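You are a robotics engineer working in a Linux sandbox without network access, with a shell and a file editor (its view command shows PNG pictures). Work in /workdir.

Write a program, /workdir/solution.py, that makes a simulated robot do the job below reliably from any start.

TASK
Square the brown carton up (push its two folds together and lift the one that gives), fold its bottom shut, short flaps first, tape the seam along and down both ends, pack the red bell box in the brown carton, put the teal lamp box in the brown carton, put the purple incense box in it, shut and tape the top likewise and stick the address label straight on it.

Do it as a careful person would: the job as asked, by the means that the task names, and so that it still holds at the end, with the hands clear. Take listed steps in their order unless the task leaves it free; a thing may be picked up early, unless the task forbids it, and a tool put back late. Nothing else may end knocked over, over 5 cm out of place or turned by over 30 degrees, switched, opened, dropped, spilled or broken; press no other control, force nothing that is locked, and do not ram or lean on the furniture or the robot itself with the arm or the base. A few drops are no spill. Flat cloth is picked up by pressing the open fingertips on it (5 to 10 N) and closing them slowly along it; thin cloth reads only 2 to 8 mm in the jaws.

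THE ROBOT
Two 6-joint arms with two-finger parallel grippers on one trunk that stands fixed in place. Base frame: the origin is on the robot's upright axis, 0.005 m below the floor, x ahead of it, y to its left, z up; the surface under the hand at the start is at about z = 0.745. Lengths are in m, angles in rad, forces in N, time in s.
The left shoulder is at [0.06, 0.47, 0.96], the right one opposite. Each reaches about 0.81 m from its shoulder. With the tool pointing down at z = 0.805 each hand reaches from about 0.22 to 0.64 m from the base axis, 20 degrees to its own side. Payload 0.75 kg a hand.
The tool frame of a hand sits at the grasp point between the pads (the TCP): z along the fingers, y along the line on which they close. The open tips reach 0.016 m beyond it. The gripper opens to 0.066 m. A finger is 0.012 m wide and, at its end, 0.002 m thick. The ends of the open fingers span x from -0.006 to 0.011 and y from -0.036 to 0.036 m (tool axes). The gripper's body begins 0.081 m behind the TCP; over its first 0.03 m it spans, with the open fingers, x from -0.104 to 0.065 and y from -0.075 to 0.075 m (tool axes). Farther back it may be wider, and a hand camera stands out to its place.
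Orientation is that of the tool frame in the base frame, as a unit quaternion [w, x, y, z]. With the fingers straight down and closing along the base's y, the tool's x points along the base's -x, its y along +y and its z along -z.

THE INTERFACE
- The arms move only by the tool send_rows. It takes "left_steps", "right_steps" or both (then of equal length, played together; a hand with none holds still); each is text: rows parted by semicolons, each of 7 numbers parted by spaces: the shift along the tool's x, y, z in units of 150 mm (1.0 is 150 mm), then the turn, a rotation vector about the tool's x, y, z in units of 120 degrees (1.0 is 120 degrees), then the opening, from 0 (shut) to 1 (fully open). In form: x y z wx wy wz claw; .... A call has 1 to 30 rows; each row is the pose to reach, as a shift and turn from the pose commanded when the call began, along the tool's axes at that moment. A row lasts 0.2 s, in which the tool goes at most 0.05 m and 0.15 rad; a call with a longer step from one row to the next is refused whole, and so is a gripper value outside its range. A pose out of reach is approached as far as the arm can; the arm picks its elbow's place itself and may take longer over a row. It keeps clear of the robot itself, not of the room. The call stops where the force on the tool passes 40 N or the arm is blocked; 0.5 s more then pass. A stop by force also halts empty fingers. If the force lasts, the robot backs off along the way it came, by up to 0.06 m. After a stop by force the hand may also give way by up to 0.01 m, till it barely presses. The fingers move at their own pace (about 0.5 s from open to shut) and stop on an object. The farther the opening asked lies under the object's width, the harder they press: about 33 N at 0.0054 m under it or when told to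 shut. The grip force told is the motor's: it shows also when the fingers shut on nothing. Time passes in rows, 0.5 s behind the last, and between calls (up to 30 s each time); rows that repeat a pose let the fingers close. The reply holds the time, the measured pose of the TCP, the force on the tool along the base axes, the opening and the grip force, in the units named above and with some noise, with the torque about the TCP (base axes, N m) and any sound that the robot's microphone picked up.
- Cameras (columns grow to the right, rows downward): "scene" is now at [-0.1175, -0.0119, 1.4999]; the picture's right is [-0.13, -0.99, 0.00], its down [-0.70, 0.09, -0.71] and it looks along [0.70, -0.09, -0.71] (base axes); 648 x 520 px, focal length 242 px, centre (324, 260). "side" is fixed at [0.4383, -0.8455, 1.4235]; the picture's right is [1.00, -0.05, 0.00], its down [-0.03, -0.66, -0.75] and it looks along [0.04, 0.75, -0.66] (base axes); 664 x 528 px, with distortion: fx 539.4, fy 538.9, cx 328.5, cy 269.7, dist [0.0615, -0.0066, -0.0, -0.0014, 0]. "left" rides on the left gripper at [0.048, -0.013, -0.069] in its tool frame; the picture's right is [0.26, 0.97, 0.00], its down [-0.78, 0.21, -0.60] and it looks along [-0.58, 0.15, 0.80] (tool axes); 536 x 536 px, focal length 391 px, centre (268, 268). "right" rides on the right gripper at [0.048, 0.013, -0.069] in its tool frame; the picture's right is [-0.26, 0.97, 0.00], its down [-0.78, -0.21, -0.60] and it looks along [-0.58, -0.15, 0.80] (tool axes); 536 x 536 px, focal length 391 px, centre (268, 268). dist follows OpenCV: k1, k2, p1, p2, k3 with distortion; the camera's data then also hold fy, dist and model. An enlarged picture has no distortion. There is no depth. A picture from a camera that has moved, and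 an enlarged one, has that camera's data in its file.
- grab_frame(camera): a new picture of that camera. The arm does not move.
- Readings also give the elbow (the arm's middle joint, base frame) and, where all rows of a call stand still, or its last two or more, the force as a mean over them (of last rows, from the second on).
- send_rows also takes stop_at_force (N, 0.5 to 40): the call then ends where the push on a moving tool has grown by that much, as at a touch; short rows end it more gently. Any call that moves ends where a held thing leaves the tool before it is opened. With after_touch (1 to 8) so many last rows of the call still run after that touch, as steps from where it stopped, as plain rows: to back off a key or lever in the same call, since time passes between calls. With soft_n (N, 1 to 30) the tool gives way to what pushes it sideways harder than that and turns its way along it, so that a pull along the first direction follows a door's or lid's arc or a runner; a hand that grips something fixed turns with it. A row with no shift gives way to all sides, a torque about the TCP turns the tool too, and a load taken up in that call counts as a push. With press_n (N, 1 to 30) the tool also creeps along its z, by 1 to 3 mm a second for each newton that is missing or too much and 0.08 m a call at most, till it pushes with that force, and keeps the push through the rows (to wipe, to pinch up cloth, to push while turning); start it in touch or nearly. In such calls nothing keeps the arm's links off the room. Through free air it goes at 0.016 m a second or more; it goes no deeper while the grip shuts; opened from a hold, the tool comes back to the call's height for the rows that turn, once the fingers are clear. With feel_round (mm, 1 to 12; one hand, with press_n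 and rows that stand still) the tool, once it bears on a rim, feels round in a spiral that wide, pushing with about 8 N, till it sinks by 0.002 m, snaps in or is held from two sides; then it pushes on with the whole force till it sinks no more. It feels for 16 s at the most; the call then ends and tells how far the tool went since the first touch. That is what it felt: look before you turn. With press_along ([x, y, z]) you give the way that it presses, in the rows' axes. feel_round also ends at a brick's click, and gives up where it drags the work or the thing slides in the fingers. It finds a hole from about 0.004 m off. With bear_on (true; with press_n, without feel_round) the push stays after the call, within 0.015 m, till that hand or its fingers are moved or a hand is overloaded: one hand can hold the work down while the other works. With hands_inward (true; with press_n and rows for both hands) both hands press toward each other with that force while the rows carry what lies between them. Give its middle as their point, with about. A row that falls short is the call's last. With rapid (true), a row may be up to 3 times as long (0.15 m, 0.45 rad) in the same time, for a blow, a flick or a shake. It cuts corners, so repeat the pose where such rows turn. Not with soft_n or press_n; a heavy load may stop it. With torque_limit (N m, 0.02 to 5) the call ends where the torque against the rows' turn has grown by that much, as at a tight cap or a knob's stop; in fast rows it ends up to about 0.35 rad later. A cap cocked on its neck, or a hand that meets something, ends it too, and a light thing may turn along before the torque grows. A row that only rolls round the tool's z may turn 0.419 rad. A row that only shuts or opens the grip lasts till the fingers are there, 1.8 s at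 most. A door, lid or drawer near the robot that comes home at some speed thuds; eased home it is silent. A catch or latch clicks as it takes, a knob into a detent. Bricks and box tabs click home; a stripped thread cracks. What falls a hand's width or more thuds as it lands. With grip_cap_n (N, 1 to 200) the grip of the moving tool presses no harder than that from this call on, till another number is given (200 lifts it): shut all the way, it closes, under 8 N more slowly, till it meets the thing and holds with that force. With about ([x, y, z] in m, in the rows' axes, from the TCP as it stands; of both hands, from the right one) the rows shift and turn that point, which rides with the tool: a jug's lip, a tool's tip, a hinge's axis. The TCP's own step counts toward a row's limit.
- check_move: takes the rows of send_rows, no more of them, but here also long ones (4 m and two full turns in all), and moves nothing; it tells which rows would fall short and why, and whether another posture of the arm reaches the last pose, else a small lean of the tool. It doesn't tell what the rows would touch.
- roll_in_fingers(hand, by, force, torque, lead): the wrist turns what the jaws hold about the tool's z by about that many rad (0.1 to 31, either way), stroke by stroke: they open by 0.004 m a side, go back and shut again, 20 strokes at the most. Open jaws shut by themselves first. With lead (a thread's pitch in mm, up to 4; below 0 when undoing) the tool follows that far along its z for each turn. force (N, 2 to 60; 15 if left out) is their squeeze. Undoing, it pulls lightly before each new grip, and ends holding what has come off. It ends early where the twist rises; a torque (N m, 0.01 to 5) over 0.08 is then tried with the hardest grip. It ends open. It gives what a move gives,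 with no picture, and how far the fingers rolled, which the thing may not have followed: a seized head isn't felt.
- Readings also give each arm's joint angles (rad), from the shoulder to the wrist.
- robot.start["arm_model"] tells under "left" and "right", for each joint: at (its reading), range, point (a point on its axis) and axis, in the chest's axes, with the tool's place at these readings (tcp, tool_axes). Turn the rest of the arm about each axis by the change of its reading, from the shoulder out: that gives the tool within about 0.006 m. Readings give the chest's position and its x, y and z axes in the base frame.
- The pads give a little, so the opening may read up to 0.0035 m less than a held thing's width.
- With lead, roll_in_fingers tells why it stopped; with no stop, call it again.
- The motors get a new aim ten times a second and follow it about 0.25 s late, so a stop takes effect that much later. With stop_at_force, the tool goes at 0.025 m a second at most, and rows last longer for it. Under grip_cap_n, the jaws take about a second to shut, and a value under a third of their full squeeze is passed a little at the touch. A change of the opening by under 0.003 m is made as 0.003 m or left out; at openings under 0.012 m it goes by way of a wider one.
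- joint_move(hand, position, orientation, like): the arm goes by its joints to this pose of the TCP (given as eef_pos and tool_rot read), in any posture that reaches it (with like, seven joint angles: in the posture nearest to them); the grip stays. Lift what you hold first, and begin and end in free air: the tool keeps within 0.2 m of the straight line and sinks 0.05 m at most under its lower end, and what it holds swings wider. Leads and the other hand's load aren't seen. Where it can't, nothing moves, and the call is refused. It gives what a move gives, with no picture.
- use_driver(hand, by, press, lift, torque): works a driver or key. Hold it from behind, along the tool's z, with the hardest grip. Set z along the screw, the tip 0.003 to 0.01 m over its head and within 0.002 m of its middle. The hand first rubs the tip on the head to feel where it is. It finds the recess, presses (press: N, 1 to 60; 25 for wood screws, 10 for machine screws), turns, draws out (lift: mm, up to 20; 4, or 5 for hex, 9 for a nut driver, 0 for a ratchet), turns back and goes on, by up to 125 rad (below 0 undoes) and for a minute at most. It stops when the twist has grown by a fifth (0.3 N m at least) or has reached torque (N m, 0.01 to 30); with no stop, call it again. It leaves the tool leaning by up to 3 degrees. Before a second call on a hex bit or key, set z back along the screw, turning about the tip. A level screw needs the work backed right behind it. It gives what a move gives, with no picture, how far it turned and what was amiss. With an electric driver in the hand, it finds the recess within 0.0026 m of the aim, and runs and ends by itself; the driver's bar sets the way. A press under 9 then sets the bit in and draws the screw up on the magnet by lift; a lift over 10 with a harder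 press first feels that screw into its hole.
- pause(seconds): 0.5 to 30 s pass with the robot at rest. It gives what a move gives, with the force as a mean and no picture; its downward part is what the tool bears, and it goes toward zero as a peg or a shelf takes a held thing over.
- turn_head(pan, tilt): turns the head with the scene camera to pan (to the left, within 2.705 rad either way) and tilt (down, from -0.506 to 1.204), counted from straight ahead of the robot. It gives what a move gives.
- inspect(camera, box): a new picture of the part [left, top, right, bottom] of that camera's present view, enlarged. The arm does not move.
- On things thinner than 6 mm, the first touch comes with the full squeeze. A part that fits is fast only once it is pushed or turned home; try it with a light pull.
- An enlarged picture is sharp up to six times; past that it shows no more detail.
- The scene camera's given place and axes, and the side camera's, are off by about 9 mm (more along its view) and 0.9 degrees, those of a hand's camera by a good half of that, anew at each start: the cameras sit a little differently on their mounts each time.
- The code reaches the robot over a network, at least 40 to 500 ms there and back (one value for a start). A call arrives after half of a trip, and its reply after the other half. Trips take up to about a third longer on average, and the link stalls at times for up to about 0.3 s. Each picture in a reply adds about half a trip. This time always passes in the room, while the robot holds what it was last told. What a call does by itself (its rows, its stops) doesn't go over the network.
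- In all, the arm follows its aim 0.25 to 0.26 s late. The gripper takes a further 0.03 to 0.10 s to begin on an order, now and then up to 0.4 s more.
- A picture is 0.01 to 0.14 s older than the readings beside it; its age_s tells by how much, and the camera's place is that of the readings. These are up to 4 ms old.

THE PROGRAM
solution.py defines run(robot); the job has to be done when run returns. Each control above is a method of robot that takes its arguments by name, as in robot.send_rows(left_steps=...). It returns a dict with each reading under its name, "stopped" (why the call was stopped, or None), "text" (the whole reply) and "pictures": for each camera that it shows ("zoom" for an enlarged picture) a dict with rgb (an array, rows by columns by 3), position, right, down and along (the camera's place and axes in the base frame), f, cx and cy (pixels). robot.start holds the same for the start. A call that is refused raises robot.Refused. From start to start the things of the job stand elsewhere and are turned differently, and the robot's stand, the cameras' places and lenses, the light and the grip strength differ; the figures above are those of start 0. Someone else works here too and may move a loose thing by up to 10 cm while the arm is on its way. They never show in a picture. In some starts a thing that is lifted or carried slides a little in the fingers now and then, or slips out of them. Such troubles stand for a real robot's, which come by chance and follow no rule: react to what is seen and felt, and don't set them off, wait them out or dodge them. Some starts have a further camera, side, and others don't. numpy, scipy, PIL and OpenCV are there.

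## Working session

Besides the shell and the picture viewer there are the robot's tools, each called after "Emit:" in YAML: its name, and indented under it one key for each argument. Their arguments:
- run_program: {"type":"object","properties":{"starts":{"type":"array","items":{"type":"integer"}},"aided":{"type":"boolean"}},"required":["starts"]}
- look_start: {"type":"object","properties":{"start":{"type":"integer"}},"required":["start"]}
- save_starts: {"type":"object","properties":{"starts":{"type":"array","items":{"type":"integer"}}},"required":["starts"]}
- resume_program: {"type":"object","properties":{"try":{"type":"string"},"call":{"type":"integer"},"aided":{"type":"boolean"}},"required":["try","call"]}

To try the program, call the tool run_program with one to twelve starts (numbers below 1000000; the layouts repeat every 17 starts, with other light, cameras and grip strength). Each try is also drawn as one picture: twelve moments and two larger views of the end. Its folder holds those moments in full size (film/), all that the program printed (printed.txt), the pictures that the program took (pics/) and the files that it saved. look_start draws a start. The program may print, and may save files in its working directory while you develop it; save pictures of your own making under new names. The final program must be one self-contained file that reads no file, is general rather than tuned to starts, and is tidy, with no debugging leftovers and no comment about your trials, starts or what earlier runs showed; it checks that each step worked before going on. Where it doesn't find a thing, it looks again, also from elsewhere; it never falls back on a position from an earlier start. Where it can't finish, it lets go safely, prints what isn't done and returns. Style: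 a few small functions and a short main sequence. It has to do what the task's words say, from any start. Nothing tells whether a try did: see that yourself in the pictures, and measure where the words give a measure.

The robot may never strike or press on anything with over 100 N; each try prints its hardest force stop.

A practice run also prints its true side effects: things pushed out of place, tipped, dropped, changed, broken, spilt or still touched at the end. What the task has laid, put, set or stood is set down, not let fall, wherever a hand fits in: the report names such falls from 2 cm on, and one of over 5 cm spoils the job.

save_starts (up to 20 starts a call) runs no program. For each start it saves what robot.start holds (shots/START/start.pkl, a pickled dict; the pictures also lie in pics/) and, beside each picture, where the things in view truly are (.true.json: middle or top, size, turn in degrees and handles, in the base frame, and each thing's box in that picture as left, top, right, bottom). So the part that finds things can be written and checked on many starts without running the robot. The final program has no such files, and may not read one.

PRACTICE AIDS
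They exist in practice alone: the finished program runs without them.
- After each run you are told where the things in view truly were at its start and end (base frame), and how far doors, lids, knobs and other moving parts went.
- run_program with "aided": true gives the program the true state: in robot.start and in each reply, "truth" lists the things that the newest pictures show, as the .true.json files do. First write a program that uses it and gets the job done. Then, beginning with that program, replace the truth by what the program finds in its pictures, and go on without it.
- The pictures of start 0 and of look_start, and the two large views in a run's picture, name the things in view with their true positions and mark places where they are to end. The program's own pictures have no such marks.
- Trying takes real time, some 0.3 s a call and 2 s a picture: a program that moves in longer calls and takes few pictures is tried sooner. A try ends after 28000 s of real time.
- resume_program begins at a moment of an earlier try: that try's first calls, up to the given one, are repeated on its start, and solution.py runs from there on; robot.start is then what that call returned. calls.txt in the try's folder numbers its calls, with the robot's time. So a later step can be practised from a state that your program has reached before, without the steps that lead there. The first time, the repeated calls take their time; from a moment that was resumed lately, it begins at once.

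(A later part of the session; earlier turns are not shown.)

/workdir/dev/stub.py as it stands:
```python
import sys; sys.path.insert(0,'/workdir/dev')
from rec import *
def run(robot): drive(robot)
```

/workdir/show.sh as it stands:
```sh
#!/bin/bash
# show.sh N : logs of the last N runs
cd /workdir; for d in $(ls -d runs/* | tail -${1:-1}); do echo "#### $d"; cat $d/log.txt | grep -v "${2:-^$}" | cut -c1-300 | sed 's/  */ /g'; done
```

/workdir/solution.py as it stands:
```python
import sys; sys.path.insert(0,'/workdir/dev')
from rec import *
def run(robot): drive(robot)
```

```bash
cd /workdir; sed -n 301,563p dev/stages.py
```

```text
# ---------------------------------------------------------------- tape

WALL, TWISTS = END + ROLLER_RADIUS, (0, 6, -6, 12, -12)
GUN_BALLS = np.array([[-0.045, 0, 0, 0.02], [0.02, 0, 0, 0.02], [0.17, -0.015, 0, 0.034], [0.21, -0.02, 0, 0.034]]
                     + [[*ROLL + 0.022 * rot(Z, angle) @ X, 0.032] for angle in range(0, 360, 60)])


def carry(arm, gun):
    """Note how the gun sits in the tool's axes."""
    arm.gun, arm.weight = gun, 4.0
    arm.load = np.column_stack([gun.p + GUN_BALLS[:, :3] @ gun.R.T, GUN_BALLS[:, 3]])


def held_gun(droop):
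    R = rot(Y, -droop) @ np.diag([1.0, -1, -1])
    return Place(np.array([0.003, 0, 0.013]) - R @ [0.038, 0, -0.013], R)


def slid(arm):
    """How far the gun has slid forward in the jaws."""
    return 0.038 - (np.array([0.003, 0, 0.013]) - arm.gun.p) @ arm.gun.u


def on_handle(gun, twist, grip):
    return tips(gun.at(0.038, 0, -0.018), rot(Z, twist) @ aimed(-gun.u, 90), grip, SLOW)


def lift_gun(body, twist):
    arm = body.right

    def hover(gun):
        grasp = on_handle(gun, twist, 0.8)
        body.enter(arm, [grasp.moved(0.06 * Z), grasp])

    gun, = approach(body, partial(find_gun, body), [body.gun], hover)
    body.blocks.pop("gun", None)
    body.go(arm, on_handle(gun, twist, 0.8), on_handle(gun, twist, 0))
    carry(arm, held_gun(0))
    body.go(arm, arm.goal.moved(0.06 * Z, SLOW), arm.goal.moved(0.2 * Z, STEADY))
    carry(arm, held_gun(25))


def show_gun(body):
    body.enter(body.right, [tips(np.r_[body.top.at(0.25, 0)[:2], 1.15], aimed(body.top.v, -22), 0)])


def take_gun(body):
    """Take the gun by its handle and let it swing in a light grip till it hangs nose down."""
    arm = body.right
    body.insist(arm, Body.best, lift_gun, TWISTS)
    show_gun(body)
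    body.send({arm: [arm.aim] * 10}, grip_cap_n=8)
    body.send({arm: [arm.aim] * 5}, grip_cap_n=200)
    carry(arm, held_gun(-19))


def find_held_gun(body):
    arm = body.right
    show_gun(body)
    body.check(arm.width > 0.012, "the tape gun is not in the hand")
    side, = body.find("tape gun in the hand", lambda side: gun_shape(side.turned(X, -90)), (arm.pose @ arm.gun).turned(X, 90), 0.02, 20)
    carry(arm, side.turned(X, -90).within(arm.pose))


def rolling(body, u, height, swing, pace=0.0025, push=(0, 0), tilt=0):
    """The roller in the seam's plane, with the gun's nose swung toward the carton's right end."""
    top, gun = body.top, body.right.gun
    R = rot(top.u, -tilt) @ rot(top.v, -swing) @ frame(-top.v, top.u) @ gun.R.T
    return Way(top.at(u, 0, height + CARD / 2) - R @ gun.at(*ROLLER), R, 0, pace, push[0] * top.u + push[1] * Z)


def roll(body, *rows):
    """Lead the roller, and count how often tape is heard to come off the roll."""
    before = body.heard.count("rip")
    body.go(body.right, *[rolling(body, *row) for row in rows])
    return body.heard.count("rip") - before if body.robot else np.inf


def tape_right_half(body):
    swing = -66 if body.lower == SHUT else -72
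    roll(body, (0.22, 0.04, -20, FAST), (WALL + 0.02, -0.04, swing, STEADY), (WALL + 0.002, -0.04, swing, SLOW))
    begun = any(roll(body, (WALL, -0.04, swing, SLOW, (-force, 0))) for force in (7, 11, 15))
    roll(body, (WALL, 0.012, -73, 0.0025, (-10 * begun, 0)), (WALL + 0.005, 0.034, -60, SLOW), (0.11, 0.024, -8, STEADY))
    return begun and roll(body, *[(u, ROLLER_RADIUS, -8, 0.0025, (0, -9)) for u in (0.11, 0)]) >= 4


def tape_left_end(body, stance):
    """The left hand presses on the far flap while the roller swings into the left end, twisting the gun in the jaws, and goes down."""
    (tilt, u, yaw, pitch), top = stance, body.top
    press = tips(top.at(u, 0.066, 0.004), aimed(rot(Z, -yaw) @ top.u, pitch) @ rot(Z, -30), 0, SLOW, -17 * Z)
    above = press.moved(0.03 * Z + 0.01 * (top.v - top.u))
    body.enter(body.left, [above, press])
    body.go(body.left, press)
    rips = roll(body, (0.003 - WALL, -0.003, 66, 0.003, (0, 0), tilt))
    for bite in np.arange(0.008, 0.021, 0.003):
        rips += roll(body, (bite - WALL, -0.005, 66 + 600 * bite, 0.002, (0, 0), tilt))
        if rips:
            break
    rips += roll(body, (bite + 0.002 - WALL, -0.034, 78, 0.002, (0, 0), tilt), (-0.008 - WALL, -0.036, 70, 0.003, (0, 0), tilt))
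    body.go(body.left, above)
    body.park(body.left)
    return rips >= 2


def tape_left_half(body):
    body.go(body.left, body.left.goal.moved(0.04 * Z - 0.03 * body.top.u))
    body.park(body.left)
    rips = roll(body, (-0.106, ROLLER_RADIUS, -8, 0.0025, (0, -9)), (-END, 0.024, 0, SLOW), (-WALL, 0.026, 35, STEADY),
                (-WALL - 0.008, 0.008, 56, STEADY))
    ended = body.best(tape_left_end, itertools.product((0, 6, 12), (-0.07, -0.085), (35, 43, 27), (38, 30)))
    whole = rips >= 4 and ended and "snap" not in body.heard
    roll(body, (-WALL - 0.04, 0.02, 30, STEADY), (-WALL - 0.04, 0.09, 0, STEADY))
    return whole


def lay_tape(body):
    """Lay one unbroken strip up the right end, along the seam and down the left end, while the left hand holds the flaps."""
    for _ in range(5):
        find_held_gun(body)
        if abs(slid(body.right)) > 0.012:
            for step in (return_gun, take_gun, find_held_gun):
                step(body)
        ways = holding(find_standing(body, body.top, FOLDED))
        if not body.left.push.any():
            body.enter(body.left, ways)
        body.go(body.left, ways[-1])
        body.heard = []
        if tape_right_half(body) and tape_left_half(body):
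            return
        body.go(body.right, body.right.goal.moved(0.06 * Z, STEADY))
    raise Failed("the tape does not take")


def lower_gun(body, twist):
    arm, grasp = body.right, on_handle(body.gun.shifted(-slid(body.right) - 0.005, 0), twist, 0)
    carry(arm, held_gun(25))
    body.enter(arm, [grasp.moved(0.2 * Z), grasp])
    arm.load = np.zeros((0, 4))
    body.go(arm, grasp.moved(0.08 * Z, STEADY), grasp.moved(0.003 * Z, SLOW))
    arm.weight = 0.0
    body.go(arm, grasp._replace(grip=0.8).moved(0.1 * Z, STEADY))


def return_gun(body):
    body.best(lower_gun, TWISTS)
    gun, = find_gun(body, body.gun)
    body.blocks["gun"] = gun_block(gun)
    find_standing(body, body.top, FOLDED)


def seal(body):
    for step in (fold_flaps, take_gun, lay_tape, return_gun):
        step(body)


# ---------------------------------------------------------------- packing

ASIDE = 0.13


def pick(body, arm, item, guess, grasps, further):
    """Take an item by the best of some grasps (quarter turn, twist, pitch) and go on through further waypoints."""
    def plan(found, grasp):
        (place, height), (quarter, twist, pitch) = found, grasp
        length, width, _ = 2 * item_shape(item, *found)[0][2]
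        bite = Place(np.array([(0.025 - length / 2) * bool(twist), 0, 0.85 * height - 0.011]), np.eye(3))
        held = place.turned(Z, quarter * (length == width)) @ bite
        way = tips(held.p, rot(Z, twist) @ aimed(arm.side * held.u, pitch), 1, SLOW)
        return [way.moved(0.05 * Z), way, *further(way._replace(grip=0), bite, pitch, height)]

    def follow(body, ways):
        body.enter(getattr(body, arm.name), ways)
        body.go(getattr(body, arm.name), *ways)

    def hover(*found):
        chosen[:] = body.choose(lambda double, grasp: follow(double, plan(found, grasp)), grasps)
        body.enter(arm, plan(found, chosen))

    find, chosen = partial(find_item, body, item), []
    ways = plan(approach(body, find, find(guess), hover), chosen)
    body.go(arm, *ways[:2])
    body.open(arm, 0, 12)
    body.check(arm.width > 0.025, f"the {item.name} is not in the hand")
    body.go(arm, *ways[2:])


def pass_on(body, item, guess):
    """The left hand brings an item from the board to where the right hand reaches it."""
    def further(grasp, bite, pitch, _):
        down = tips((relay @ bite).p, aimed(relay.u, pitch), 0, SLOW)
        return [grasp.moved(0.09 * Z, STEADY), down.moved(0.1 * Z, STEADY), down, down._replace(grip=1).moved(0.06 * Z, STEADY)]

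    relay = relay_place(body)
    pick(body, body.left, item, guess, list(itertools.product((0, 90), (0, 15, 28, 38), (60, 50, 42, 35))), further)
    body.park(body.left)


def put_in(body, item):
    """The right hand sets an item down in the carton, leaning so that the item comes to stand near a long wall."""
    top = body.top

    def further(grasp, bite, pitch, height):
        R = rot(top.u, item.lean) @ aimed(-top.u, pitch)
        down = tips(top.at(item.slot, 0.104 * R[:, 2] @ top.v + 0.004 * np.sign(item.lean), bite.p[2] + 0.017 - 2 * HALF), R, 0, SLOW)
        free = down._replace(grip=min(1, (2 * item_shape(item, top, height)[0][2][1] + 0.009) / JAWS))
        return [grasp.moved(0.21 * Z, STEADY), down.moved(0.2 * Z, STEADY), down.moved(0.04 * Z, STEADY), down,
                free.moved(0.05 * Z, SLOW), free.moved(0.17 * Z, STEADY)]

    pick(body, body.right, item, relay_place(body), [(0, 0, 66), (0, 0, 70), (0, 0, 62)], further)
    body.park(body.right)


def relay_place(body):
    return body.top.shifted(-0.235, 0, body.board.p[2] - body.top.p[2])


def push_home(body):
    """Push the carton by its right end to the spot where both hands can work on it."""
    ways = [tips(top.at(END + gap, 0, -0.014), aimed(-top.u, 38), 1, SLOW)
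            for top, gap in [(body.top, 0.02), (body.top, 0.005), (body.spot, 0.001), (body.spot, 0.04)]]
    body.enter(body.right, ways)
    body.go(body.right, *ways)
    find_standing(body, body.spot, OPEN)


def pack(body):
    for item in ITEMS:
        middle, axes, half = body.blocks.pop(item)
        body.insist(body.left, pass_on, item, Place(middle - half[2] * Z, axes))
        body.insist(body.right, put_in, item)
        find_standing(body, body.top, OPEN)
    push_home(body)


# ---------------------------------------------------------------- label

def stick_label(body):
    """Peel the label off by its free end, lay it along the near flap and dab it down from its far end on."""
    left, right, top = body.left, body.right, body.top
    feeder = body.blocks.pop("feeder")
    label, = body.find("address label", label_shape, body.board.shifted(0, -0.096, 0.087), 0.05, 15)
    grasp = tips(label.at(0, -0.044), aimed(label.v, 50) @ rot(Z, 90), 0.3, SLOW)
    flap, held = top.shifted(0, -SIDE / 2, 0.002), grasp._replace(grip=0)
    ways = [grasp.moved(-0.06 * grasp.R[:, 2]), grasp]
    ways += [held.moved(up * Z + ahead * label.v, 0.004) for up, ahead in [(0.02, 0), (0.05, 0.01), (0.08, 0.025), (0.15, 0.05)]]
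    ways += [tips(flap.at(u, 0, height), aimed(top.u, 40) @ rot(Z, 90), 0, SLOW)
             for u, height in [(-0.015, 0.13), (-0.015, 0.08), (-0.037, 0.045), (-0.05, 0.022)]]
    body.work = [*body.work, feeder]
    body.enter(left, ways)
    body.go(left, *ways)

    def dabs(*places):
        pressed = [tips(flap.at(u, 0), aimed(-top.u, 60), 0.5, SLOW, -8 * Z) for u in places]
        return [way for dab in pressed for way in (dab.moved(0.015 * Z, STEADY), dab, dab.moved(0.015 * Z, STEADY))]

    ways = dabs(0.048, 0.032, 0.016, 0, -0.016, -0.032, -0.048)
    body.enter(right, [ways[0].moved(0.04 * Z), *ways])
    body.go(right, *ways[:8])
    body.open(left, 0.15)
    body.go(left, left.goal.moved(-0.03 * top.u, 0.004), left.goal.moved(0.06 * (Z - top.u)))
    body.park(left)
    body.go(right, *ways[8:], ways[-1].moved(0.05 * Z))
    body.park(right)
```

```bash
cd /workdir; cp dev/stub.py solution.py
```

```text
(no output)
```

Emit:
run_program:
  starts: [0,1,2,6,9,12]
  aided: true

```text
start 0: the program ran to its end; ended at 1011 s after 407 calls; force stops 0; side effects: order gun is still touched; picture: runs/085_start0/film.png
truly, at the start (base frame, m): brown carton middle [0.411, -0.132, 0.747], turned -82.0 degrees; red bell box middle [0.431, 0.189, 0.794], turned -82.0 degrees; brown carton inside top [0.367, -0.138, 0.833], turned -82.0 degrees; teal lamp box middle [0.445, 0.09, 0.787], turned -82.0 degrees; purple incense box middle [0.522, 0.151, 0.775], turned -82.0 degrees; address label middle [0.3, 0.12, 0.832], turned -82.0 degrees; label feeder middle [0.325, 0.124, 0.794], turned -82.0 degrees; order board middle [0.394, 0.133, 0.751], turned -82.0 degrees; brown carton back bottom flap middle [0.342, -0.313, 0.756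], turned to 0.0 degrees (shut 90.0, open 0.0); brown carton front bottom flap middle [0.318, -0.145, 0.747], turned to 0.0 degrees (shut 90.0, open 0.0); brown carton back wall middle [0.435, -0.3, 0.756], turned to 178.0 degrees (shut 90.0, open 0.0); brown carton left bottom flap middle [0.317, -0.11, 0.753], turned to 0.0 degrees (shut 90.0, open 0.0); brown carton left wall middle [0.406, -0.097, 0.753], turned to 2.0 degrees (shut 90.0, open 0.0); brown carton right bottom flap middle [0.351, -0.348, 0.75], turned to -0.0 degrees (shut 90.0, open 0.0); brown carton right wall middle [0.44, -0.335, 0.75], turned to 2.0 degrees (shut 90.0, open 0.0); brown carton left top flap middle [0.495, -0.085, 0.753], turned to 0.0 degrees (shut 90.0, open 0.0)
truly, at the end (base frame, m): brown carton middle [0.442, -0.124, 0.881], turned -82.0 degrees; red bell box middle [0.431, 0.189, 0.794], turned -82.0 degrees; brown carton inside top [0.528, -0.111, 0.926], turned -82.0 degrees; teal lamp box middle [0.445, 0.09, 0.787], turned -82.0 degrees; purple incense box middle [0.522, 0.151, 0.775], turned -82.0 degrees; address label middle [0.3, 0.12, 0.832], turned -82.0 degrees; brown carton front bottom flap middle [0.459, -0.121, 0.972], turned to 23.0 degrees (shut 90.0, open 0.0); brown carton left bottom flap middle [0.516, -0.035, 0.931], turned to 85.6 degrees (shut 90.0, open 0.0); red tape gun middle [0.551, -0.319, 1.152], turned 103.0 degrees; brown carton back bottom flap middle [0.586, -0.105, 0.964], turned to 41.3 degrees (shut 90.0, open 0.0); brown carton left wall middle [0.511, 0.008, 0.881], turned to 89.1 degrees (shut 90.0, open 0.0); brown carton right bottom flap middle [0.54, -0.19, 0.927], turned to 91.4 degrees (shut 90.0, open 0.0); brown carton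 back wall middle [0.614, -0.101, 0.881], turned to 90.9 degrees (shut 90.0, open 0.0); brown carton front top flap middle [0.442, -0.124, 0.787], turned to -0.6 degrees (shut 90.0, open 0.0); brown carton left top flap middle [0.511, 0.008, 0.791], turned to 0.2 degrees (shut 90.0, open 0.0); brown carton right wall middle [0.546, -0.233, 0.881], turned to 89.1 degrees (shut 90.0, open 0.0)
truly, parts that move: brown carton back bottom flap turns from 90 (shut) to 0 (open) degrees: 0 at the start, -0.3 to 78.6 on the way, 41.3 at the end; brown carton front bottom flap turns from 90 (shut) to 0 (open) degrees: 0 at the start, -1.7 to 43 on the way, 23 at the end; brown carton back wall turns from 90 (shut) to 0 (open) degrees: 178 at the start, 45 to 178 on the way, 90.9 at the end; brown carton left bottom flap turns from 90 (shut) to 0 (open) degrees: 0 at the start, 0 to 89.9 on the way, 85.6 at the end; brown carton left wall turns from 90 (shut) to 0 (open) degrees: 2 at the start, 2 to 135 on the way, 89.1 at the end; brown carton right bottom flap turns from 90 (shut) to 0 (open) degrees: -0 at the start, -0 to 151 on the way, 91.4 at the end; brown carton right wall turns from 90 (shut) to 0 (open) degrees: 2 at the start, 2 to 135 on the way, 89.1 at the end; brown carton left top flap turns from 90 (shut) to 0 (open) degrees: 0 at the start, 0 to 0.2 on the way, 0.2 at the end

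start 1: the program ran to its end; ended at 290 s after 111 calls; force stops 0; side effects: gun board is still touched; picture: runs/085_start1/film.png
truly, at the start (base frame, m): brown carton middle [0.416, -0.099, 0.747], turned -95.0 degrees; red bell box middle [0.521, 0.23, 0.794], turned -94.0 degrees; brown carton inside top [0.371, -0.096, 0.833], turned -95.0 degrees; teal lamp box middle [0.514, 0.13, 0.787], turned -94.0 degrees; purple incense box middle [0.603, 0.174, 0.775], turned -94.0 degrees; address label middle [0.378, 0.19, 0.832], turned -94.0 degrees; brown carton front bottom flap middle [0.322, -0.092, 0.747], turned to 0.0 degrees (shut 90.0, open 0.0); brown carton left bottom flap middle [0.329, -0.057, 0.754], turned to 0.0 degrees (shut 90.0, open 0.0); brown carton left wall middle [0.418, -0.064, 0.754], turned to 2.0 degrees (shut 90.0, open 0.0); brown carton back bottom flap middle [0.308, -0.261, 0.757], turned to 0.0 degrees (shut 90.0, open 0.0); label feeder middle [0.404, 0.188, 0.794], turned -94.0 degrees; brown carton back wall middle [0.402, -0.268, 0.757], turned to 178.0 degrees (shut 90.0, open 0.0); brown carton right bottom flap middle [0.309, -0.296, 0.75], turned to -0.0 degrees (shut 90.0, open 0.0); brown carton right wall middle [0.399, -0.304, 0.75], turned to 2.0 degrees (shut 90.0, open 0.0); brown carton left top flap middle [0.508, -0.071, 0.754], turned to 0.0 degrees (shut 90.0, open 0.0); brown carton front top flap middle [0.509, -0.107, 0.747], turned to 0.0 degrees (shut 90.0, open 0.0)
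truly, at the end (base frame, m): brown carton middle [0.422, -0.114, 0.747], turned -95.0 degrees; red bell box middle [0.521, 0.23, 0.794], turned -94.0 degrees; brown carton inside top [0.378, -0.111, 0.833], turned -95.0 degrees; teal lamp box middle [0.514, 0.13, 0.787], turned -94.0 degrees; purple incense box middle [0.603, 0.174, 0.775], turned -94.0 degrees; address label middle [0.378, 0.19, 0.832], turned -94.0 degrees; brown carton left wall middle [0.425, -0.079, 0.754], turned to 2.0 degrees (shut 90.0, open 0.0); brown carton left bottom flap middle [0.335, -0.072, 0.753], turned to 0.2 degrees (shut 90.0, open 0.0); red tape gun middle [0.397, -0.508, 0.786], turned 3.0 degrees; tape gun board middle [0.434, -0.507, 0.751], turned -87.0 degrees; brown carton right wall middle [0.405, -0.319, 0.75], turned to 2.0 degrees (shut 90.0, open 0.0); brown carton front bottom flap middle [0.329, -0.107, 0.747], turned to 0.1 degrees (shut 90.0, open 0.0); brown carton right bottom flap middle [0.315, -0.311, 0.75], turned to 0.0 degrees (shut 90.0, open 0.0); brown carton left top flap middle [0.515, -0.087, 0.754], turned to -0.0 degrees (shut 90.0, open 0.0); brown carton back wall middle [0.408, -0.284, 0.757], turned to 178.0 degrees (shut 90.0, open 0.0); brown carton back bottom flap middle [0.314, -0.276, 0.756], turned to 0.3 degrees (shut 90.0, open 0.0)
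truly, parts that move: brown carton front bottom flap turns from 90 (shut) to 0 (open) degrees: 0 at the start, 0 to 0.3 on the way, 0.1 at the end; brown carton left bottom flap turns from 90 (shut) to 0 (open) degrees: 0 at the start, 0 to 0.2 on the way, 0.2 at the end; brown carton left wall turns from 90 (shut) to 0 (open) degrees: 2 at the start, 2 to 2 on the way, 2 at the end; brown carton back bottom flap turns from 90 (shut) to 0 (open) degrees: 0 at the start, 0 to 0.3 on the way, 0.3 at the end; brown carton back wall turns from 90 (shut) to 0 (open) degrees: 178 at the start, 178 to 178 on the way, 178 at the end; brown carton right bottom flap turns from 90 (shut) to 0 (open) degrees: -0 at the start, -0 to 0.2 on the way, 0 at the end; brown carton right wall turns from 90 (shut) to 0 (open) degrees: 2 at the start, 2 to 2 on the way, 2 at the end; brown carton left top flap turns from 90 (shut) to 0 (open) degrees: 0 at the start, -0.1 to 0 on the way, -0 at the end

start 2: the program ran to its end; ended at 298 s after 123 calls; force stops 1, the hardest at 40 N; side effects: carton left is still touched; carton back is still touched; picture: runs/085_start2/film.png
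truly, at the start (base frame, m): brown carton middle [0.491, -0.129, 0.747], turned -85.0 degrees; red bell box middle [0.504, 0.203, 0.794], turned -81.0 degrees; brown carton inside top [0.447, -0.132, 0.833], turned -85.0 degrees; teal lamp box middle [0.521, 0.104, 0.787], turned -81.0 degrees; purple incense box middle [0.596, 0.167, 0.775], turned -81.0 degrees; address label middle [0.374, 0.131, 0.832], turned -81.0 degrees; label feeder middle [0.4, 0.135, 0.794], turned -81.0 degrees; order board middle [0.468, 0.146, 0.751], turned -81.0 degrees; brown carton left bottom flap middle [0.398, -0.101, 0.754], turned to 0.0 degrees (shut 90.0, open 0.0); brown carton front bottom flap middle [0.397, -0.136, 0.747], turned to 0.0 degrees (shut 90.0, open 0.0); brown carton left wall middle [0.488, -0.094, 0.754], turned to 2.0 degrees (shut 90.0, open 0.0); brown carton back bottom flap middle [0.411, -0.306, 0.757], turned to 0.0 degrees (shut 90.0, open 0.0); brown carton right bottom flap middle [0.418, -0.34, 0.75], turned to -0.0 degrees (shut 90.0, open 0.0); brown carton left top flap middle [0.578, -0.087, 0.754], turned to 0.0 degrees (shut 90.0, open 0.0); brown carton back wall middle [0.505, -0.298, 0.757], turned to 178.0 degrees (shut 90.0, open 0.0)
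truly, at the end (base frame, m): brown carton middle [0.513, -0.196, 0.747], turned -88.0 degrees; red bell box middle [0.504, 0.203, 0.794], turned -81.0 degrees; brown carton inside top [0.468, -0.198, 0.834], turned -88.0 degrees; teal lamp box middle [0.521, 0.104, 0.787], turned -81.0 degrees; purple incense box middle [0.596, 0.167, 0.775], turned -81.0 degrees; address label middle [0.374, 0.131, 0.832], turned -81.0 degrees; brown carton left wall middle [0.508, -0.084, 0.833], turned to 83.3 degrees (shut 90.0, open 0.0); brown carton left bottom flap middle [0.418, -0.088, 0.833], turned to 0.1 degrees (shut 90.0, open 0.0); brown carton right wall middle [0.518, -0.328, 0.833], turned to 83.3 degrees (shut 90.0, open 0.0); brown carton right bottom flap middle [0.428, -0.331, 0.833], turned to 0.2 degrees (shut 90.0, open 0.0); brown carton left top flap middle [0.598, -0.081, 0.833], turned to 0.1 degrees (shut 90.0, open 0.0); brown carton back wall middle [0.514, -0.216, 0.919], turned to 96.7 degrees (shut 90.0, open 0.0); brown carton back bottom flap middle [0.42, -0.22, 0.919], turned to 0.0 degrees (shut 90.0, open 0.0); brown carton right top flap middle [0.608, -0.324, 0.833], turned to 0.2 degrees (shut 90.0, open 0.0); brown carton back top flap middle [0.607, -0.212, 0.919], turned to 0.1 degrees (shut 90.0, open 0.0); brown carton front bottom flap middle [0.419, -0.2, 0.747], turned to 0.1 degrees (shut 90.0, open 0.0)
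truly, parts that move: brown carton left bottom flap turns from 90 (shut) to 0 (open) degrees: 0 at the start, 0 to 0.1 on the way, 0.1 at the end; brown carton front bottom flap turns from 90 (shut) to 0 (open) degrees: 0 at the start, 0 to 0.2 on the way, 0.1 at the end; brown carton left wall turns from 90 (shut) to 0 (open) degrees: 2 at the start, 2 to 84.2 on the way, 83.3 at the end; brown carton back bottom flap turns from 90 (shut) to 0 (open) degrees: 0 at the start, 0 to 0.1 on the way, 0 at the end; brown carton right bottom flap turns from 90 (shut) to 0 (open) degrees: -0 at the start, -0 to 0.2 on the way, 0.2 at the end; brown carton left top flap turns from 90 (shut) to 0 (open) degrees: 0 at the start, 0 to 0.1 on the way, 0.1 at the end; brown carton back wall turns from 90 (shut) to 0 (open) degrees: 178 at the start, 95.8 to 178 on the way, 96.7 at the end; brown carton right wall turns from 90 (shut) to 0 (open) degrees: 2 at the start, 2 to 84.2 on the way, 83.3 at the end

start 6: the program ran to its end; ended at 605 s after 208 calls; force stops 0; side effects: none; picture: runs/085_start6/film.png
truly, at the start (base frame, m): brown carton middle [0.436, -0.104, 0.739], turned -94.0 degrees; red bell box middle [0.556, 0.175, 0.787], turned -97.0 degrees; brown carton inside top [0.392, -0.101, 0.826], turned -94.0 degrees; teal lamp box middle [0.545, 0.076, 0.779], turned -97.0 degrees; purple incense box middle [0.635, 0.115, 0.767], turned -97.0 degrees; address label middle [0.411, 0.141, 0.824], turned -97.0 degrees; brown carton front bottom flap middle [0.343, -0.098, 0.739], turned to 0.0 degrees (shut 90.0, open 0.0); brown carton left bottom flap middle [0.349, -0.063, 0.746], turned to 0.0 degrees (shut 90.0, open 0.0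); brown carton left wall middle [0.439, -0.069, 0.746], turned to 2.0 degrees (shut 90.0, open 0.0); brown carton back bottom flap middle [0.331, -0.267, 0.749], turned to 0.0 degrees (shut 90.0, open 0.0); brown carton back wall middle [0.425, -0.274, 0.749], turned to 178.0 degrees (shut 90.0, open 0.0); label feeder middle [0.437, 0.138, 0.787], turned -97.0 degrees; brown carton front top flap middle [0.53, -0.111, 0.739], turned to 0.0 degrees (shut 90.0, open 0.0); brown carton left top flap middle [0.528, -0.075, 0.746], turned to 0.0 degrees (shut 90.0, open 0.0); brown carton back top flap middle [0.518, -0.28, 0.749], turned to 0.0 degrees (shut 90.0, open 0.0); order board middle [0.506, 0.13, 0.743], turned -97.0 degrees
truly, at the end (base frame, m): brown carton middle [0.445, -0.112, 0.739], turned -95.0 degrees; red bell box middle [0.556, 0.175, 0.787], turned -97.0 degrees; brown carton inside top [0.4, -0.109, 0.826], turned -95.0 degrees; teal lamp box middle [0.544, 0.076, 0.779], turned -97.0 degrees; purple incense box middle [0.635, 0.116, 0.767], turned -97.0 degrees; address label middle [0.408, 0.149, 0.824], turned -101.0 degrees; brown carton back bottom flap middle [0.337, -0.274, 0.749], turned to 0.1 degrees (shut 90.0, open 0.0); brown carton left bottom flap middle [0.358, -0.07, 0.746], turned to 0.0 degrees (shut 90.0, open 0.0); brown carton right bottom flap middle [0.338, -0.309, 0.742], turned to -0.1 degrees (shut 90.0, open 0.0); brown carton front bottom flap middle [0.351, -0.105, 0.739], turned to 0.0 degrees (shut 90.0, open 0.0); brown carton left wall middle [0.447, -0.077, 0.746], turned to 2.0 degrees (shut 90.0, open 0.0); brown carton back wall middle [0.431, -0.282, 0.749], turned to 178.0 degrees (shut 90.0, open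 0.0); label feeder middle [0.434, 0.144, 0.787], turned -101.0 degrees; brown carton left top flap middle [0.537, -0.085, 0.746], turned to 0.0 degrees (shut 90.0, open 0.0); brown carton front top flap middle [0.538, -0.12, 0.739], turned to 0.0 degrees (shut 90.0, open 0.0); brown carton back top flap middle [0.524, -0.289, 0.749], turned to 0.1 degrees (shut 90.0, open 0.0)
truly, parts that move: brown carton front bottom flap turns from 90 (shut) to 0 (open) degrees: 0 at the start, 0 to 0 on the way, 0 at the end; brown carton left bottom flap turns from 90 (shut) to 0 (open) degrees: 0 at the start, 0 to 0 on the way, 0 at the end; brown carton left wall turns from 90 (shut) to 0 (open) degrees: 2 at the start, 2 to 2 on the way, 2 at the end; brown carton back bottom flap turns from 90 (shut) to 0 (open) degrees: 0 at the start, 0 to 0.1 on the way, 0.1 at the end; brown carton back wall turns from 90 (shut) to 0 (open) degrees: 178 at the start, 178 to 178 on the way, 178 at the end; brown carton front top flap turns from 90 (shut) to 0 (open) degrees: 0 at the start, 0 to 0 on the way, 0 at the end; brown carton left top flap turns from 90 (shut) to 0 (open) degrees: 0 at the start, 0 to 0 on the way, 0 at the end; brown carton back top flap turns from 90 (shut) to 0 (open) degrees: 0 at the start, 0 to 0.1 on the way, 0.1 at the end

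start 9: the program ran to its end; ended at 253 s after 101 calls; force stops 1, the hardest at 40 N; side effects: carton left is still touched; carton back is still touched; picture: runs/085_start9/film.png
truly, at the start (base frame, m): brown carton middle [0.419, -0.1, 0.74], turned -97.0 degrees; red bell box middle [0.601, 0.188, 0.788], turned -102.0 degrees; brown carton inside top [0.375, -0.094, 0.827], turned -97.0 degrees; teal lamp box middle [0.58, 0.09, 0.78], turned -102.0 degrees; purple incense box middle [0.674, 0.121, 0.768], turned -102.0 degrees; address label middle [0.454, 0.169, 0.825], turned -102.0 degrees; label feeder middle [0.479, 0.163, 0.788], turned -102.0 degrees; order board middle [0.547, 0.149, 0.744], turned -102.0 degrees; brown carton back bottom flap middle [0.304, -0.256, 0.75], turned to 0.0 degrees (shut 90.0, open 0.0); brown carton front bottom flap middle [0.326, -0.088, 0.74], turned to 0.0 degrees (shut 90.0, open 0.0); brown carton left bottom flap middle [0.334, -0.053, 0.747], turned to 0.0 degrees (shut 90.0, open 0.0); brown carton back wall middle [0.397, -0.268, 0.75], turned to 178.0 degrees (shut 90.0, open 0.0); brown carton left wall middle [0.424, -0.065, 0.747], turned to 2.0 degrees (shut 90.0, open 0.0); brown carton right bottom flap middle [0.304, -0.291, 0.743], turned to -0.0 degrees (shut 90.0, open 0.0); brown carton right wall middle [0.393, -0.303, 0.743], turned to 2.0 degrees (shut 90.0, open 0.0); brown carton back top flap middle [0.49, -0.28, 0.75], turned to 0.0 degrees (shut 90.0, open 0.0)
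truly, at the end (base frame, m): brown carton middle [0.42, -0.159, 0.74], turned -98.0 degrees; red bell box middle [0.601, 0.188, 0.788], turned -102.0 degrees; brown carton inside top [0.376, -0.153, 0.827], turned -98.0 degrees; teal lamp box middle [0.58, 0.09, 0.78], turned -102.0 degrees; purple incense box middle [0.674, 0.121, 0.768], turned -102.0 degrees; address label middle [0.454, 0.169, 0.825], turned -102.0 degrees; brown carton left wall middle [0.434, -0.06, 0.825], turned to 75.1 degrees (shut 90.0, open 0.0); brown carton left bottom flap middle [0.345, -0.047, 0.825], turned to 0.0 degrees (shut 90.0, open 0.0); brown carton right wall middle [0.399, -0.301, 0.824], turned to 75.1 degrees (shut 90.0, open 0.0); brown carton right bottom flap middle [0.31, -0.288, 0.824], turned to -0.0 degrees (shut 90.0, open 0.0); brown carton left top flap middle [0.523, -0.073, 0.825], turned to 0.0 degrees (shut 90.0, open 0.0); brown carton back wall middle [0.413, -0.202, 0.908], turned to 104.9 degrees (shut 90.0, open 0.0); brown carton back bottom flap middle [0.321, -0.188, 0.908], turned to 0.0 degrees (shut 90.0, open 0.0); brown carton right top flap middle [0.488, -0.314, 0.824], turned to -0.0 degrees (shut 90.0, open 0.0); brown carton front bottom flap middle [0.327, -0.145, 0.74], turned to 0.0 degrees (shut 90.0, open 0.0); brown carton back top flap middle [0.506, -0.216, 0.908], turned to 0.0 degrees (shut 90.0, open 0.0)
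truly, parts that move: brown carton back bottom flap turns from 90 (shut) to 0 (open) degrees: 0 at the start, 0 to 0 on the way, 0 at the end; brown carton front bottom flap turns from 90 (shut) to 0 (open) degrees: 0 at the start, 0 to 0 on the way, 0 at the end; brown carton left bottom flap turns from 90 (shut) to 0 (open) degrees: 0 at the start, 0 to 0 on the way, 0 at the end; brown carton back wall turns from 90 (shut) to 0 (open) degrees: 178 at the start, 104.4 to 178 on the way, 104.9 at the end; brown carton left wall turns from 90 (shut) to 0 (open) degrees: 2 at the start, 2 to 75.6 on the way, 75.1 at the end; brown carton right bottom flap turns from 90 (shut) to 0 (open) degrees: -0 at the start, -0 to -0 on the way, -0 at the end; brown carton right wall turns from 90 (shut) to 0 (open) degrees: 2 at the start, 2 to 75.6 on the way, 75.1 at the end; brown carton back top flap turns from 90 (shut) to 0 (open) degrees: 0 at the start, 0 to 0 on the way, 0 at the end

start 12: the program ran to its end; ended at 213 s after 88 calls; force stops 0; side effects: none; picture: runs/085_start12/film.png
truly, at the start (base frame, m): brown carton middle [0.385, -0.217, 0.734], turned -91.0 degrees; red bell box middle [0.514, 0.124, 0.781], turned -99.0 degrees; brown carton inside top [0.341, -0.217, 0.82], turned -91.0 degrees; teal lamp box middle [0.497, 0.025, 0.774], turned -99.0 degrees; purple incense box middle [0.589, 0.061, 0.762], turned -99.0 degrees; address label middle [0.367, 0.098, 0.819], turned -99.0 degrees; label feeder middle [0.393, 0.093, 0.781], turned -99.0 degrees; order board middle [0.461, 0.082, 0.738], turned -99.0 degrees; brown carton left bottom flap middle [0.296, -0.181, 0.741], turned to 0.0 degrees (shut 90.0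, open 0.0); brown carton left wall middle [0.386, -0.182, 0.741], turned to 2.0 degrees (shut 90.0, open 0.0); brown carton front bottom flap middle [0.292, -0.216, 0.734], turned to 0.0 degrees (shut 90.0, open 0.0); brown carton left top flap middle [0.476, -0.183, 0.741], turned to 0.0 degrees (shut 90.0, open 0.0); brown carton front top flap middle [0.479, -0.218, 0.734], turned to 0.0 degrees (shut 90.0, open 0.0); brown carton back bottom flap middle [0.29, -0.386, 0.744], turned to 0.0 degrees (shut 90.0, open 0.0); brown carton back wall middle [0.383, -0.387, 0.744], turned to 178.0 degrees (shut 90.0, open 0.0); brown carton right bottom flap middle [0.293, -0.421, 0.737], turned to -0.0 degrees (shut 90.0, open 0.0)
truly, at the end (base frame, m): brown carton middle [0.385, -0.217, 0.734], turned -91.0 degrees; red bell box middle [0.514, 0.124, 0.781], turned -99.0 degrees; brown carton inside top [0.341, -0.217, 0.82], turned -91.0 degrees; teal lamp box middle [0.497, 0.025, 0.774], turned -99.0 degrees; purple incense box middle [0.589, 0.061, 0.762], turned -99.0 degrees; address label middle [0.367, 0.098, 0.819], turned -99.0 degrees; lantern plinth middle [0.798, -0.359, 1.417], turned -99.0 degrees; lantern parts board middle [0.827, -0.364, 1.353], turned -99.0 degrees; brown carton back top flap middle [0.477, -0.388, 0.744], turned to 0.0 degrees (shut 90.0, open 0.0); brown carton right top flap middle [0.473, -0.423, 0.737], turned to -0.0 degrees (shut 90.0, open 0.0); brown carton back wall middle [0.383, -0.387, 0.744], turned to 178.0 degrees (shut 90.0, open 0.0); brown carton right wall middle [0.383, -0.422, 0.737], turned to 2.0 degrees (shut 90.0, open 0.0); brown carton back bottom flap middle [0.29, -0.386, 0.744], turned to 0.0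 degrees (shut 90.0, open 0.0)
truly, parts that move: brown carton left bottom flap turns from 90 (shut) to 0 (open) degrees: 0 at the start, 0 to 0 on the way, 0 at the end; brown carton left wall turns from 90 (shut) to 0 (open) degrees: 2 at the start, 2 to 2 on the way, 2 at the end; brown carton front bottom flap turns from 90 (shut) to 0 (open) degrees: 0 at the start, 0 to 0 on the way, 0 at the end; brown carton left top flap turns from 90 (shut) to 0 (open) degrees: 0 at the start, 0 to 0 on the way, 0 at the end; brown carton front top flap turns from 90 (shut) to 0 (open) degrees: 0 at the start, 0 to 0 on the way, 0 at the end; brown carton back bottom flap turns from 90 (shut) to 0 (open) degrees: 0 at the start, 0 to 0 on the way, 0 at the end; brown carton back wall turns from 90 (shut) to 0 (open) degrees: 178 at the start, 178 to 178 on the way, 178 at the end; brown carton right bottom flap turns from 90 (shut) to 0 (open) degrees: -0 at the start, -0 to -0 on the way, -0 at the end
```

```bash
cd /workdir; ./show.sh 6 | sed 's/ [bflr][bt]f=90//g' | grep -v "box \[" 
```

```text
#### runs/085_start0
== 0 survey call 6 t=3
[12] order board [0.88] moved[0 0] 0 
[13] flat carton [0.72] moved[-9 16] 0 err[ -4 -10] -0 0 
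 gauge [-2.3 2.5 1.3] -0.03 [-1. 2. -0.] [ 2. -2. 0.]
[83] order board [0.83] moved[-11 3] 0 
[87] tape gun [0.91] moved[-19 -24] 0 err[1 0] 0 
== 1 square call 88 t=214
 chose push_open [0.004, 0, 0.01, 0] room 8 cpu 1
[96] flat carton [0.82] moved[0 0] -0 err[0 0] 0 0 lw=2
 chose push_open [0.0028, 7, 0.01, 0] room 8 cpu 1
[105] flat carton [0.83] moved[-2 2] -0 err[0 0] 0 0 lw=2
 chose push_open [0.0052, 0, 0.01, 0] room 8 cpu 1
[114] flat carton [0.87] moved[16 3] -0 err[0 0] -0 0 lw=2
[119] flat carton [0.83] moved[0 0] -0 err[0 0] -0 0 lw=2
[131] lying carton [0.87] moved[3 3] 4 92.4 err[0 0] -0 0 
== 2 set_square call 132 t=351
 chose work_at (array([ 0.27, -0.06]), 14, 'az', -68) room 14 cpu 0
[133] lying carton [0.86] moved[0 0] 0 92.4 err[0 0] -0 0 
 chose stand_up [0, 15] room 23 cpu 0
[146] standing carton [0.76] moved[7 2] -1 89.6 err[-1 -1 2] -1 90 btf=2
[162] standing carton [0.84] moved[-1 -2] 0 88.7 err[1 0 2] 0 90 lw=89
== 3 fold_flaps call 163 t=437
[177] overbend:256: stopped in row 1 (right hand): the held thing left the tool; the commanded pose is now the measured one
[183] standing carton [0.73] moved[ 2 -10] 3 88.6 err[1 0 2] -0 90 ftf=2 lbf=87 lw=88 rbf=92
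 chose <lambda> 54 room 14 cpu 0
[206] fold_flaps:295: left hand out of reach, approached as far as the arm can: row 3 (row 3: the arm can't take that pose from this posture; short by 0.003 m and 0.0 rad)
[211] standing carton [0.51] moved[26 30] -9 89.9 err[ 11 12 -13] 3 90 bbf=61 fbf=23 lbf=87 lw=88 rbf=92
== 4 take_gun call 212 t=571
 chose lift_gun 0 room 20 cpu 0
[217] tape gun [0.94] moved[0 0] 0 err[1 0] 0 
== 5 lay_tape call 227 t=612
[230] tape gun in the hand [0.74] moved[15 4] -3 err[-1 1 1] -1 
 chose lower_gun 0 room 35 cpu 0
[237] tape gun [0.91] moved[-6 -5] 0 err[1 0] 0 
[238] standing carton [0.57] moved[30 -2] 7 91.0 err[3 4 2] 4 90 bbf=42 fbf=22 lbf=86 lw=89 rbf=92
 chose lift_gun 0 room 20 cpu 0
[241] tape gun [0.89] moved[-6 -5] 0 err[1 0] 0 
[253] tape gun in the hand [0.76] moved[16 6] -5 err[-1 2 1] -0 
[254] standing carton [0.58] moved[10 -2] -3 89.7 err[2 0 2] 1 90 bbf=42 fbf=22 lbf=86 lw=89 rbf=92
[257] rips 0 fk 125,-3,-42 -70 true 126,-4,-45 -70 dh 1,-1,-2 F8,-3,-14
[258] rips 0 fk 118,-5,-42 -70 true 118,-6,-46 -70 dh 0,0,-3 F7,-3,-12
[259] rips 0 fk 112,-9,-44 -70 true 112,-10,-46 -70 dh 1,-1,-2 F7,-2,-16
[265] tape gun in the hand [0.8] moved[1 0] 0 err[0 1 2] 1 
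 chose lower_gun 0 room 35 cpu 0
[272] tape gun [0.91] moved[-5 -6] 1 err[1 0] 0 
[273] standing carton [0.57] moved[31 31] -5 89.7 err[ 28 -47 2] -1 90 bbf=42 fbf=23 lbf=86 lw=89 rbf=92
 chose lift_gun 0 room 20 cpu 0
[276] tape gun [0.91] moved[-5 -6] 1 err[1 0] 0 
[288] tape gun in the hand [0.67] moved[15 6] -5 err[-1 2 1] -0 
[289] standing carton [0.56] moved[-2 1] 0 90.4 err[ 28 -46 2] -0 90 bbf=42 fbf=23 lbf=86 lw=89 rbf=92
[292] rips 0 fk 123,-3,-43 -70 true 124,-5,-46 -70 dh 1,0,-2 F9,-3,-14
[293] rips 0 fk 116,-6,-43 -70 true 117,-7,-47 -70 dh 1,0,-3 F8,-2,-14
[294] rips 0 fk 109,-10,-45 -70 true 109,-8,-47 -70 dh 1,0,-3 F8,-2,-17
[300] tape gun in the hand [0.73] moved[0 0] -0 err[-1 2 1] 1 
 chose lower_gun 0 room 35 cpu 0
[306] tape gun [0.89] moved[-5 -7] 1 err[2 0] 0 
[307] standing carton [0.69] moved[-28 18] -0 89.2 err[0 0 2] 0 90 bbf=42 fbf=25 lbf=86 lw=89 rbf=92
 chose lift_gun 0 room 20 cpu 0
[310] tape gun [0.91] moved[-5 -7] 1 err[2 0] 0 
[313] tape gun [0.9] moved[0 0] 0 err[2 0] 0 
[325] tape gun in the hand [0.69] moved[15 7] -5 err[-2 2 2] -2 
[326] standing carton [0.56] moved[22 27] -5 90.5 err[31 -9 2] -5 90 bbf=42 fbf=25 lbf=86 lw=89 rbf=92
[329] rips 0 fk 124,-5,-40 -70 true 125,-6,-44 -70 dh 1,1,-3 F8,-2,-14
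[330] rips 0 fk 116,-8,-42 -70 true 117,-11,-46 -70 dh 1,1,-3 F8,-1,-12
[331] rips 0 fk 111,-9,-43 -70 true 111,-10,-46 -70 dh 1,1,-3 F10,-2,-14
[337] tape gun in the hand [0.59] moved[ 0 -1] 1 err[-2 1 2] 2 
 chose lower_gun 0 room 34 cpu 0
[344] tape gun [0.94] moved[-5 -6] 0 err[2 0] 1 
[345] standing carton [0.7] moved[-26 18] 1 88.7 err[-1 0 2] 1 90 bbf=41 fbf=26 lbf=86 lw=89 rbf=92
 chose lift_gun 0 room 20 cpu 0
[348] tape gun [0.89] moved[-5 -6] 0 err[2 0] 1 
[351] tape gun [0.93] moved[0 0] 0 err[1 0] 1 
[363] tape gun in the hand [0.59] moved[17 6] -5 err[-1 2 1] -1 
[364] standing carton [0.65] moved[-1 -2] 0 88.0 err[-4 1 2] 1 90 bbf=41 fbf=26 lbf=86 lw=89 rbf=92
[367] rips 0 fk 123,-5,-41 -70 true 125,-7,-44 -71 dh 2,-1,-3 F10,0,-15
[368] rips 0 fk 116,-8,-42 -70 true 117,-8,-45 -70 dh 1,-1,-2 F9,-1,-17
[369] rips 0 fk 110,-11,-44 -69 true 112,-9,-47 -69 dh 2,-1,-2 F6,-1,-14
[375] tape gun in the hand [0.65] moved[0 1] -0 err[-1 2 1] 3 
 chose lower_gun 0 room 35 cpu 0
[382] tape gun [0.93] moved[-6 -2] -0 err[2 0] -0 
[383] standing carton [0.65] moved[-26 21] 1 88.9 err[-3 0 2] -0 90 bbf=41 fbf=24 lbf=86 lw=89 rbf=91
 chose lift_gun 0 room 20 cpu 0
[386] tape gun [0.95] moved[-6 -2] -0 err[2 0] -0 
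[398] tape gun in the hand [0.59] moved[17 5] -6 err[-1 2 2] -1 
[399] standing carton [0.72] moved[0 1] 0 88.7 err[-2 0 2] 0 90 bbf=41 fbf=24 lbf=86 lw=89 rbf=91
[402] rips 0 fk 122,-4,-39 -70 true 123,-4,-42 -70 dh 1,-1,-3 F9,-1,-13
[403] rips 0 fk 115,-7,-41 -70 true 116,-7,-45 -69 dh 1,-1,-3 F10,-1,-11
[404] rips 0 fk 112,-9,-42 -69 true 112,-9,-46 -69 dh 1,-1,-2 F10,-3,-11
FAILED Failed('the tape does not take') lay_tape:431 [0.442, -0.124, 0.881] y-82.0 t90 bbf=41 fbf=23 lbf=86 lw=89 rbf=91
#### runs/085_start1
== 0 survey call 6 t=3
[12] order board [0.63] moved[-1 6] 0 
[13] flat carton [0.6] moved[ 6 -1] -1 err[-20 7] 1 0 
 gauge [-2.2 4.5 0.3] 0.52 [ 1. 1. -1.] [-4. 0. 1.]
[84] order board [0.69] moved[-1 17] 0 
[88] tape gun [0.75] moved[-16 -4] 7 err[-5 4] 0 
== 1 square call 89 t=224
 chose push_open [0.004, 21, 0, 0] room -2 cpu 1
[95] flat carton [0.76] moved[ 0 -2] 0 err[-2 0] 0 0 lw=2
 chose push_open [0.0028, 21, 0, 0] room -2 cpu 1
[103] flat carton [0.72] moved[16 4] 0 err[-2 0] -1 0 lw=2
[108] flat carton [0.73] moved[0 0] -0 err[-2 0] -1 0 lw=2
FAILED Failed('there is no place where the arms can work') choose:309 < best:313 < square:132 [0.422, -0.114, 0.747] y-95.0 t0 lw=2
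#### runs/085_start12
== 0 survey call 6 t=4
[12] order board [0.49] moved[-2 14] -2 
[13] flat carton [0.7] moved[25 -3] 7 err[-11 3] 0 0 
 gauge [-3.4 0.8 -0.2] 0.26 [-5. -1. 0.] [ 2. 2. -0.]
[83] order board [0.6] moved[ 1 13] -2 
[87] tape gun [0.5] moved[ 1 -5] 8 
== 1 square call 88 t=213
FAILED Failed('there is no place where the arms can work') choose:309 < best:313 < square:132 [0.385, -0.217, 0.734] y-91.0 t0 
#### runs/085_start2
== 0 survey call 6 t=3
[12] order board [0.81] moved[1 0] 1 
[13] flat carton [0.83] moved[ 1 13] -4 err[-11 1] 0 0 
 gauge [-3. 3.6 0.4] 0.36 [1. 0. 0.] [-3. -0. -0.]
[83] order board [0.82] moved[ 0 10] -0 
[87] tape gun [0.92] moved[-18 -3] 0 err[0 0] 0 
== 1 square call 88 t=201
 chose push_open [0.004, 21, 0, 0] room 0 cpu 1
[94] flat carton [0.87] moved[0 0] 0 err[0 0] -1 0 lw=2
 chose push_open [0.0028, 21, 0, 0] room 0 cpu 1
[103] flat carton [0.89] moved[-4 3] -1 err[ 0 -1] -1 0 lw=2
 chose push_open [0.0052, 21, 0, 0] room 5 cpu 1
[112] flat carton [0.87] moved[16 -1] 0 err[0 0] -0 0 lw=2
[117] flat carton [0.87] moved[0 0] 0 err[0 0] -0 0 lw=2
[121] follow:112: stopped in row 17 (right hand): the force on the tool passed its limit at 40 N (the readings are from after the stop); the commanded pose is now the measured one
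FAILED Failed('a hand was stopped on its way') check:284 < recover:457 < send:449 < follow:422 < move:406 < together:412 < follow:112 < push_open:119 < best:313 < square:132 [0.513, -0.196, 0.747] y-88.0 t0 lw=83
#### runs/085_start6
== 0 survey call 6 t=3
[12] order board [0.67] moved[0 4] 0 
[13] flat carton [0.59] moved[-33 -12] 3 err[ 0 -8] -0 0 
 gauge [ 4.9 -4.7 0.2] -0.19 [ 0. 5. -0.] [-4. -4. 0.]
[83] order board [0.74] moved[-3 6] -0 
[87] tape gun [0.82] moved[80 -7] 4 err[ 0 -1] 0 
== 1 square call 88 t=200
 chose push_open [0.004, 21, 0.01, 0] room -2 cpu 1
[94] flat carton [0.76] moved[0 0] -0 err[0 0] -0 0 lw=2
[106] lying carton [0.42, 0.48] moved[-67 -77] -1 60.5 err[-91 -59] 0 0 
== 2 set_square call 107 t=284
 chose work_at (array([ 0.27, -0.09]), 25, 'az', -72) room -3 cpu 3
[108] lying carton [0.46] moved[-3 -2] 1 60.2 err[-92 -56] 1 0 
 chose stand_up [0, 45] room -3 cpu 0
[129] standing carton [0.36, 0.39, 0.5] moved[-120 -112] -6 60.3 err[-104 21 135] 17 0 
[156] standing carton [0.4, 0.4, 0.52] moved[-36 -26] -25 89.9 err[ -4 0 135] -2 0 lw=2
== 3 fold_flaps call 157 t=460
[184] standing carton [0.44, 0.43, 0.4, 0.51] moved[ 21 -12] -12 92.4 err[-22 -35 135] -14 0 lw=2
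 chose <lambda> 38 room 29 cpu 0
FAILED Failed('the right hand cannot reach its work') allow:391 < follow:419 < move:406 < go:409 < fold_flaps:296 [0.445, -0.112, 0.739] y-95.0 t0 lw=2
#### runs/085_start9
== 0 survey call 6 t=3
[12] order board [0.69] moved[0 6] -0 
[13] flat carton [0.77] moved[ -5 -44] 5 err[12 -2] -1 0 
 gauge [ 2.7 -3. 2. ] -0.37 [ 2. 1. -1.] [-1. 0. 1.]
[83] order board [0.79] moved[ 4 -16] 0 
[87] tape gun [0.83] moved[-21 -68] 13 err[ 1 -1] 0 
== 1 square call 88 t=216
 chose push_open [0.004, 21, 0.01, 0] room 8 cpu 1
[95] flat carton [0.84] moved[0 0] -0 err[0 0] -0 0 lw=2
[99] follow:112: stopped in row 9 (right hand): the force on the tool passed its limit at 40 N (the readings are from after the stop); the commanded pose is now the measured one
FAILED Failed('a hand was stopped on its way') check:284 < recover:457 < send:449 < follow:422 < move:406 < together:412 < follow:112 < push_open:119 < best:313 < square:132 [0.42, -0.159, 0.74] y-98.0 t0 lw=75
```

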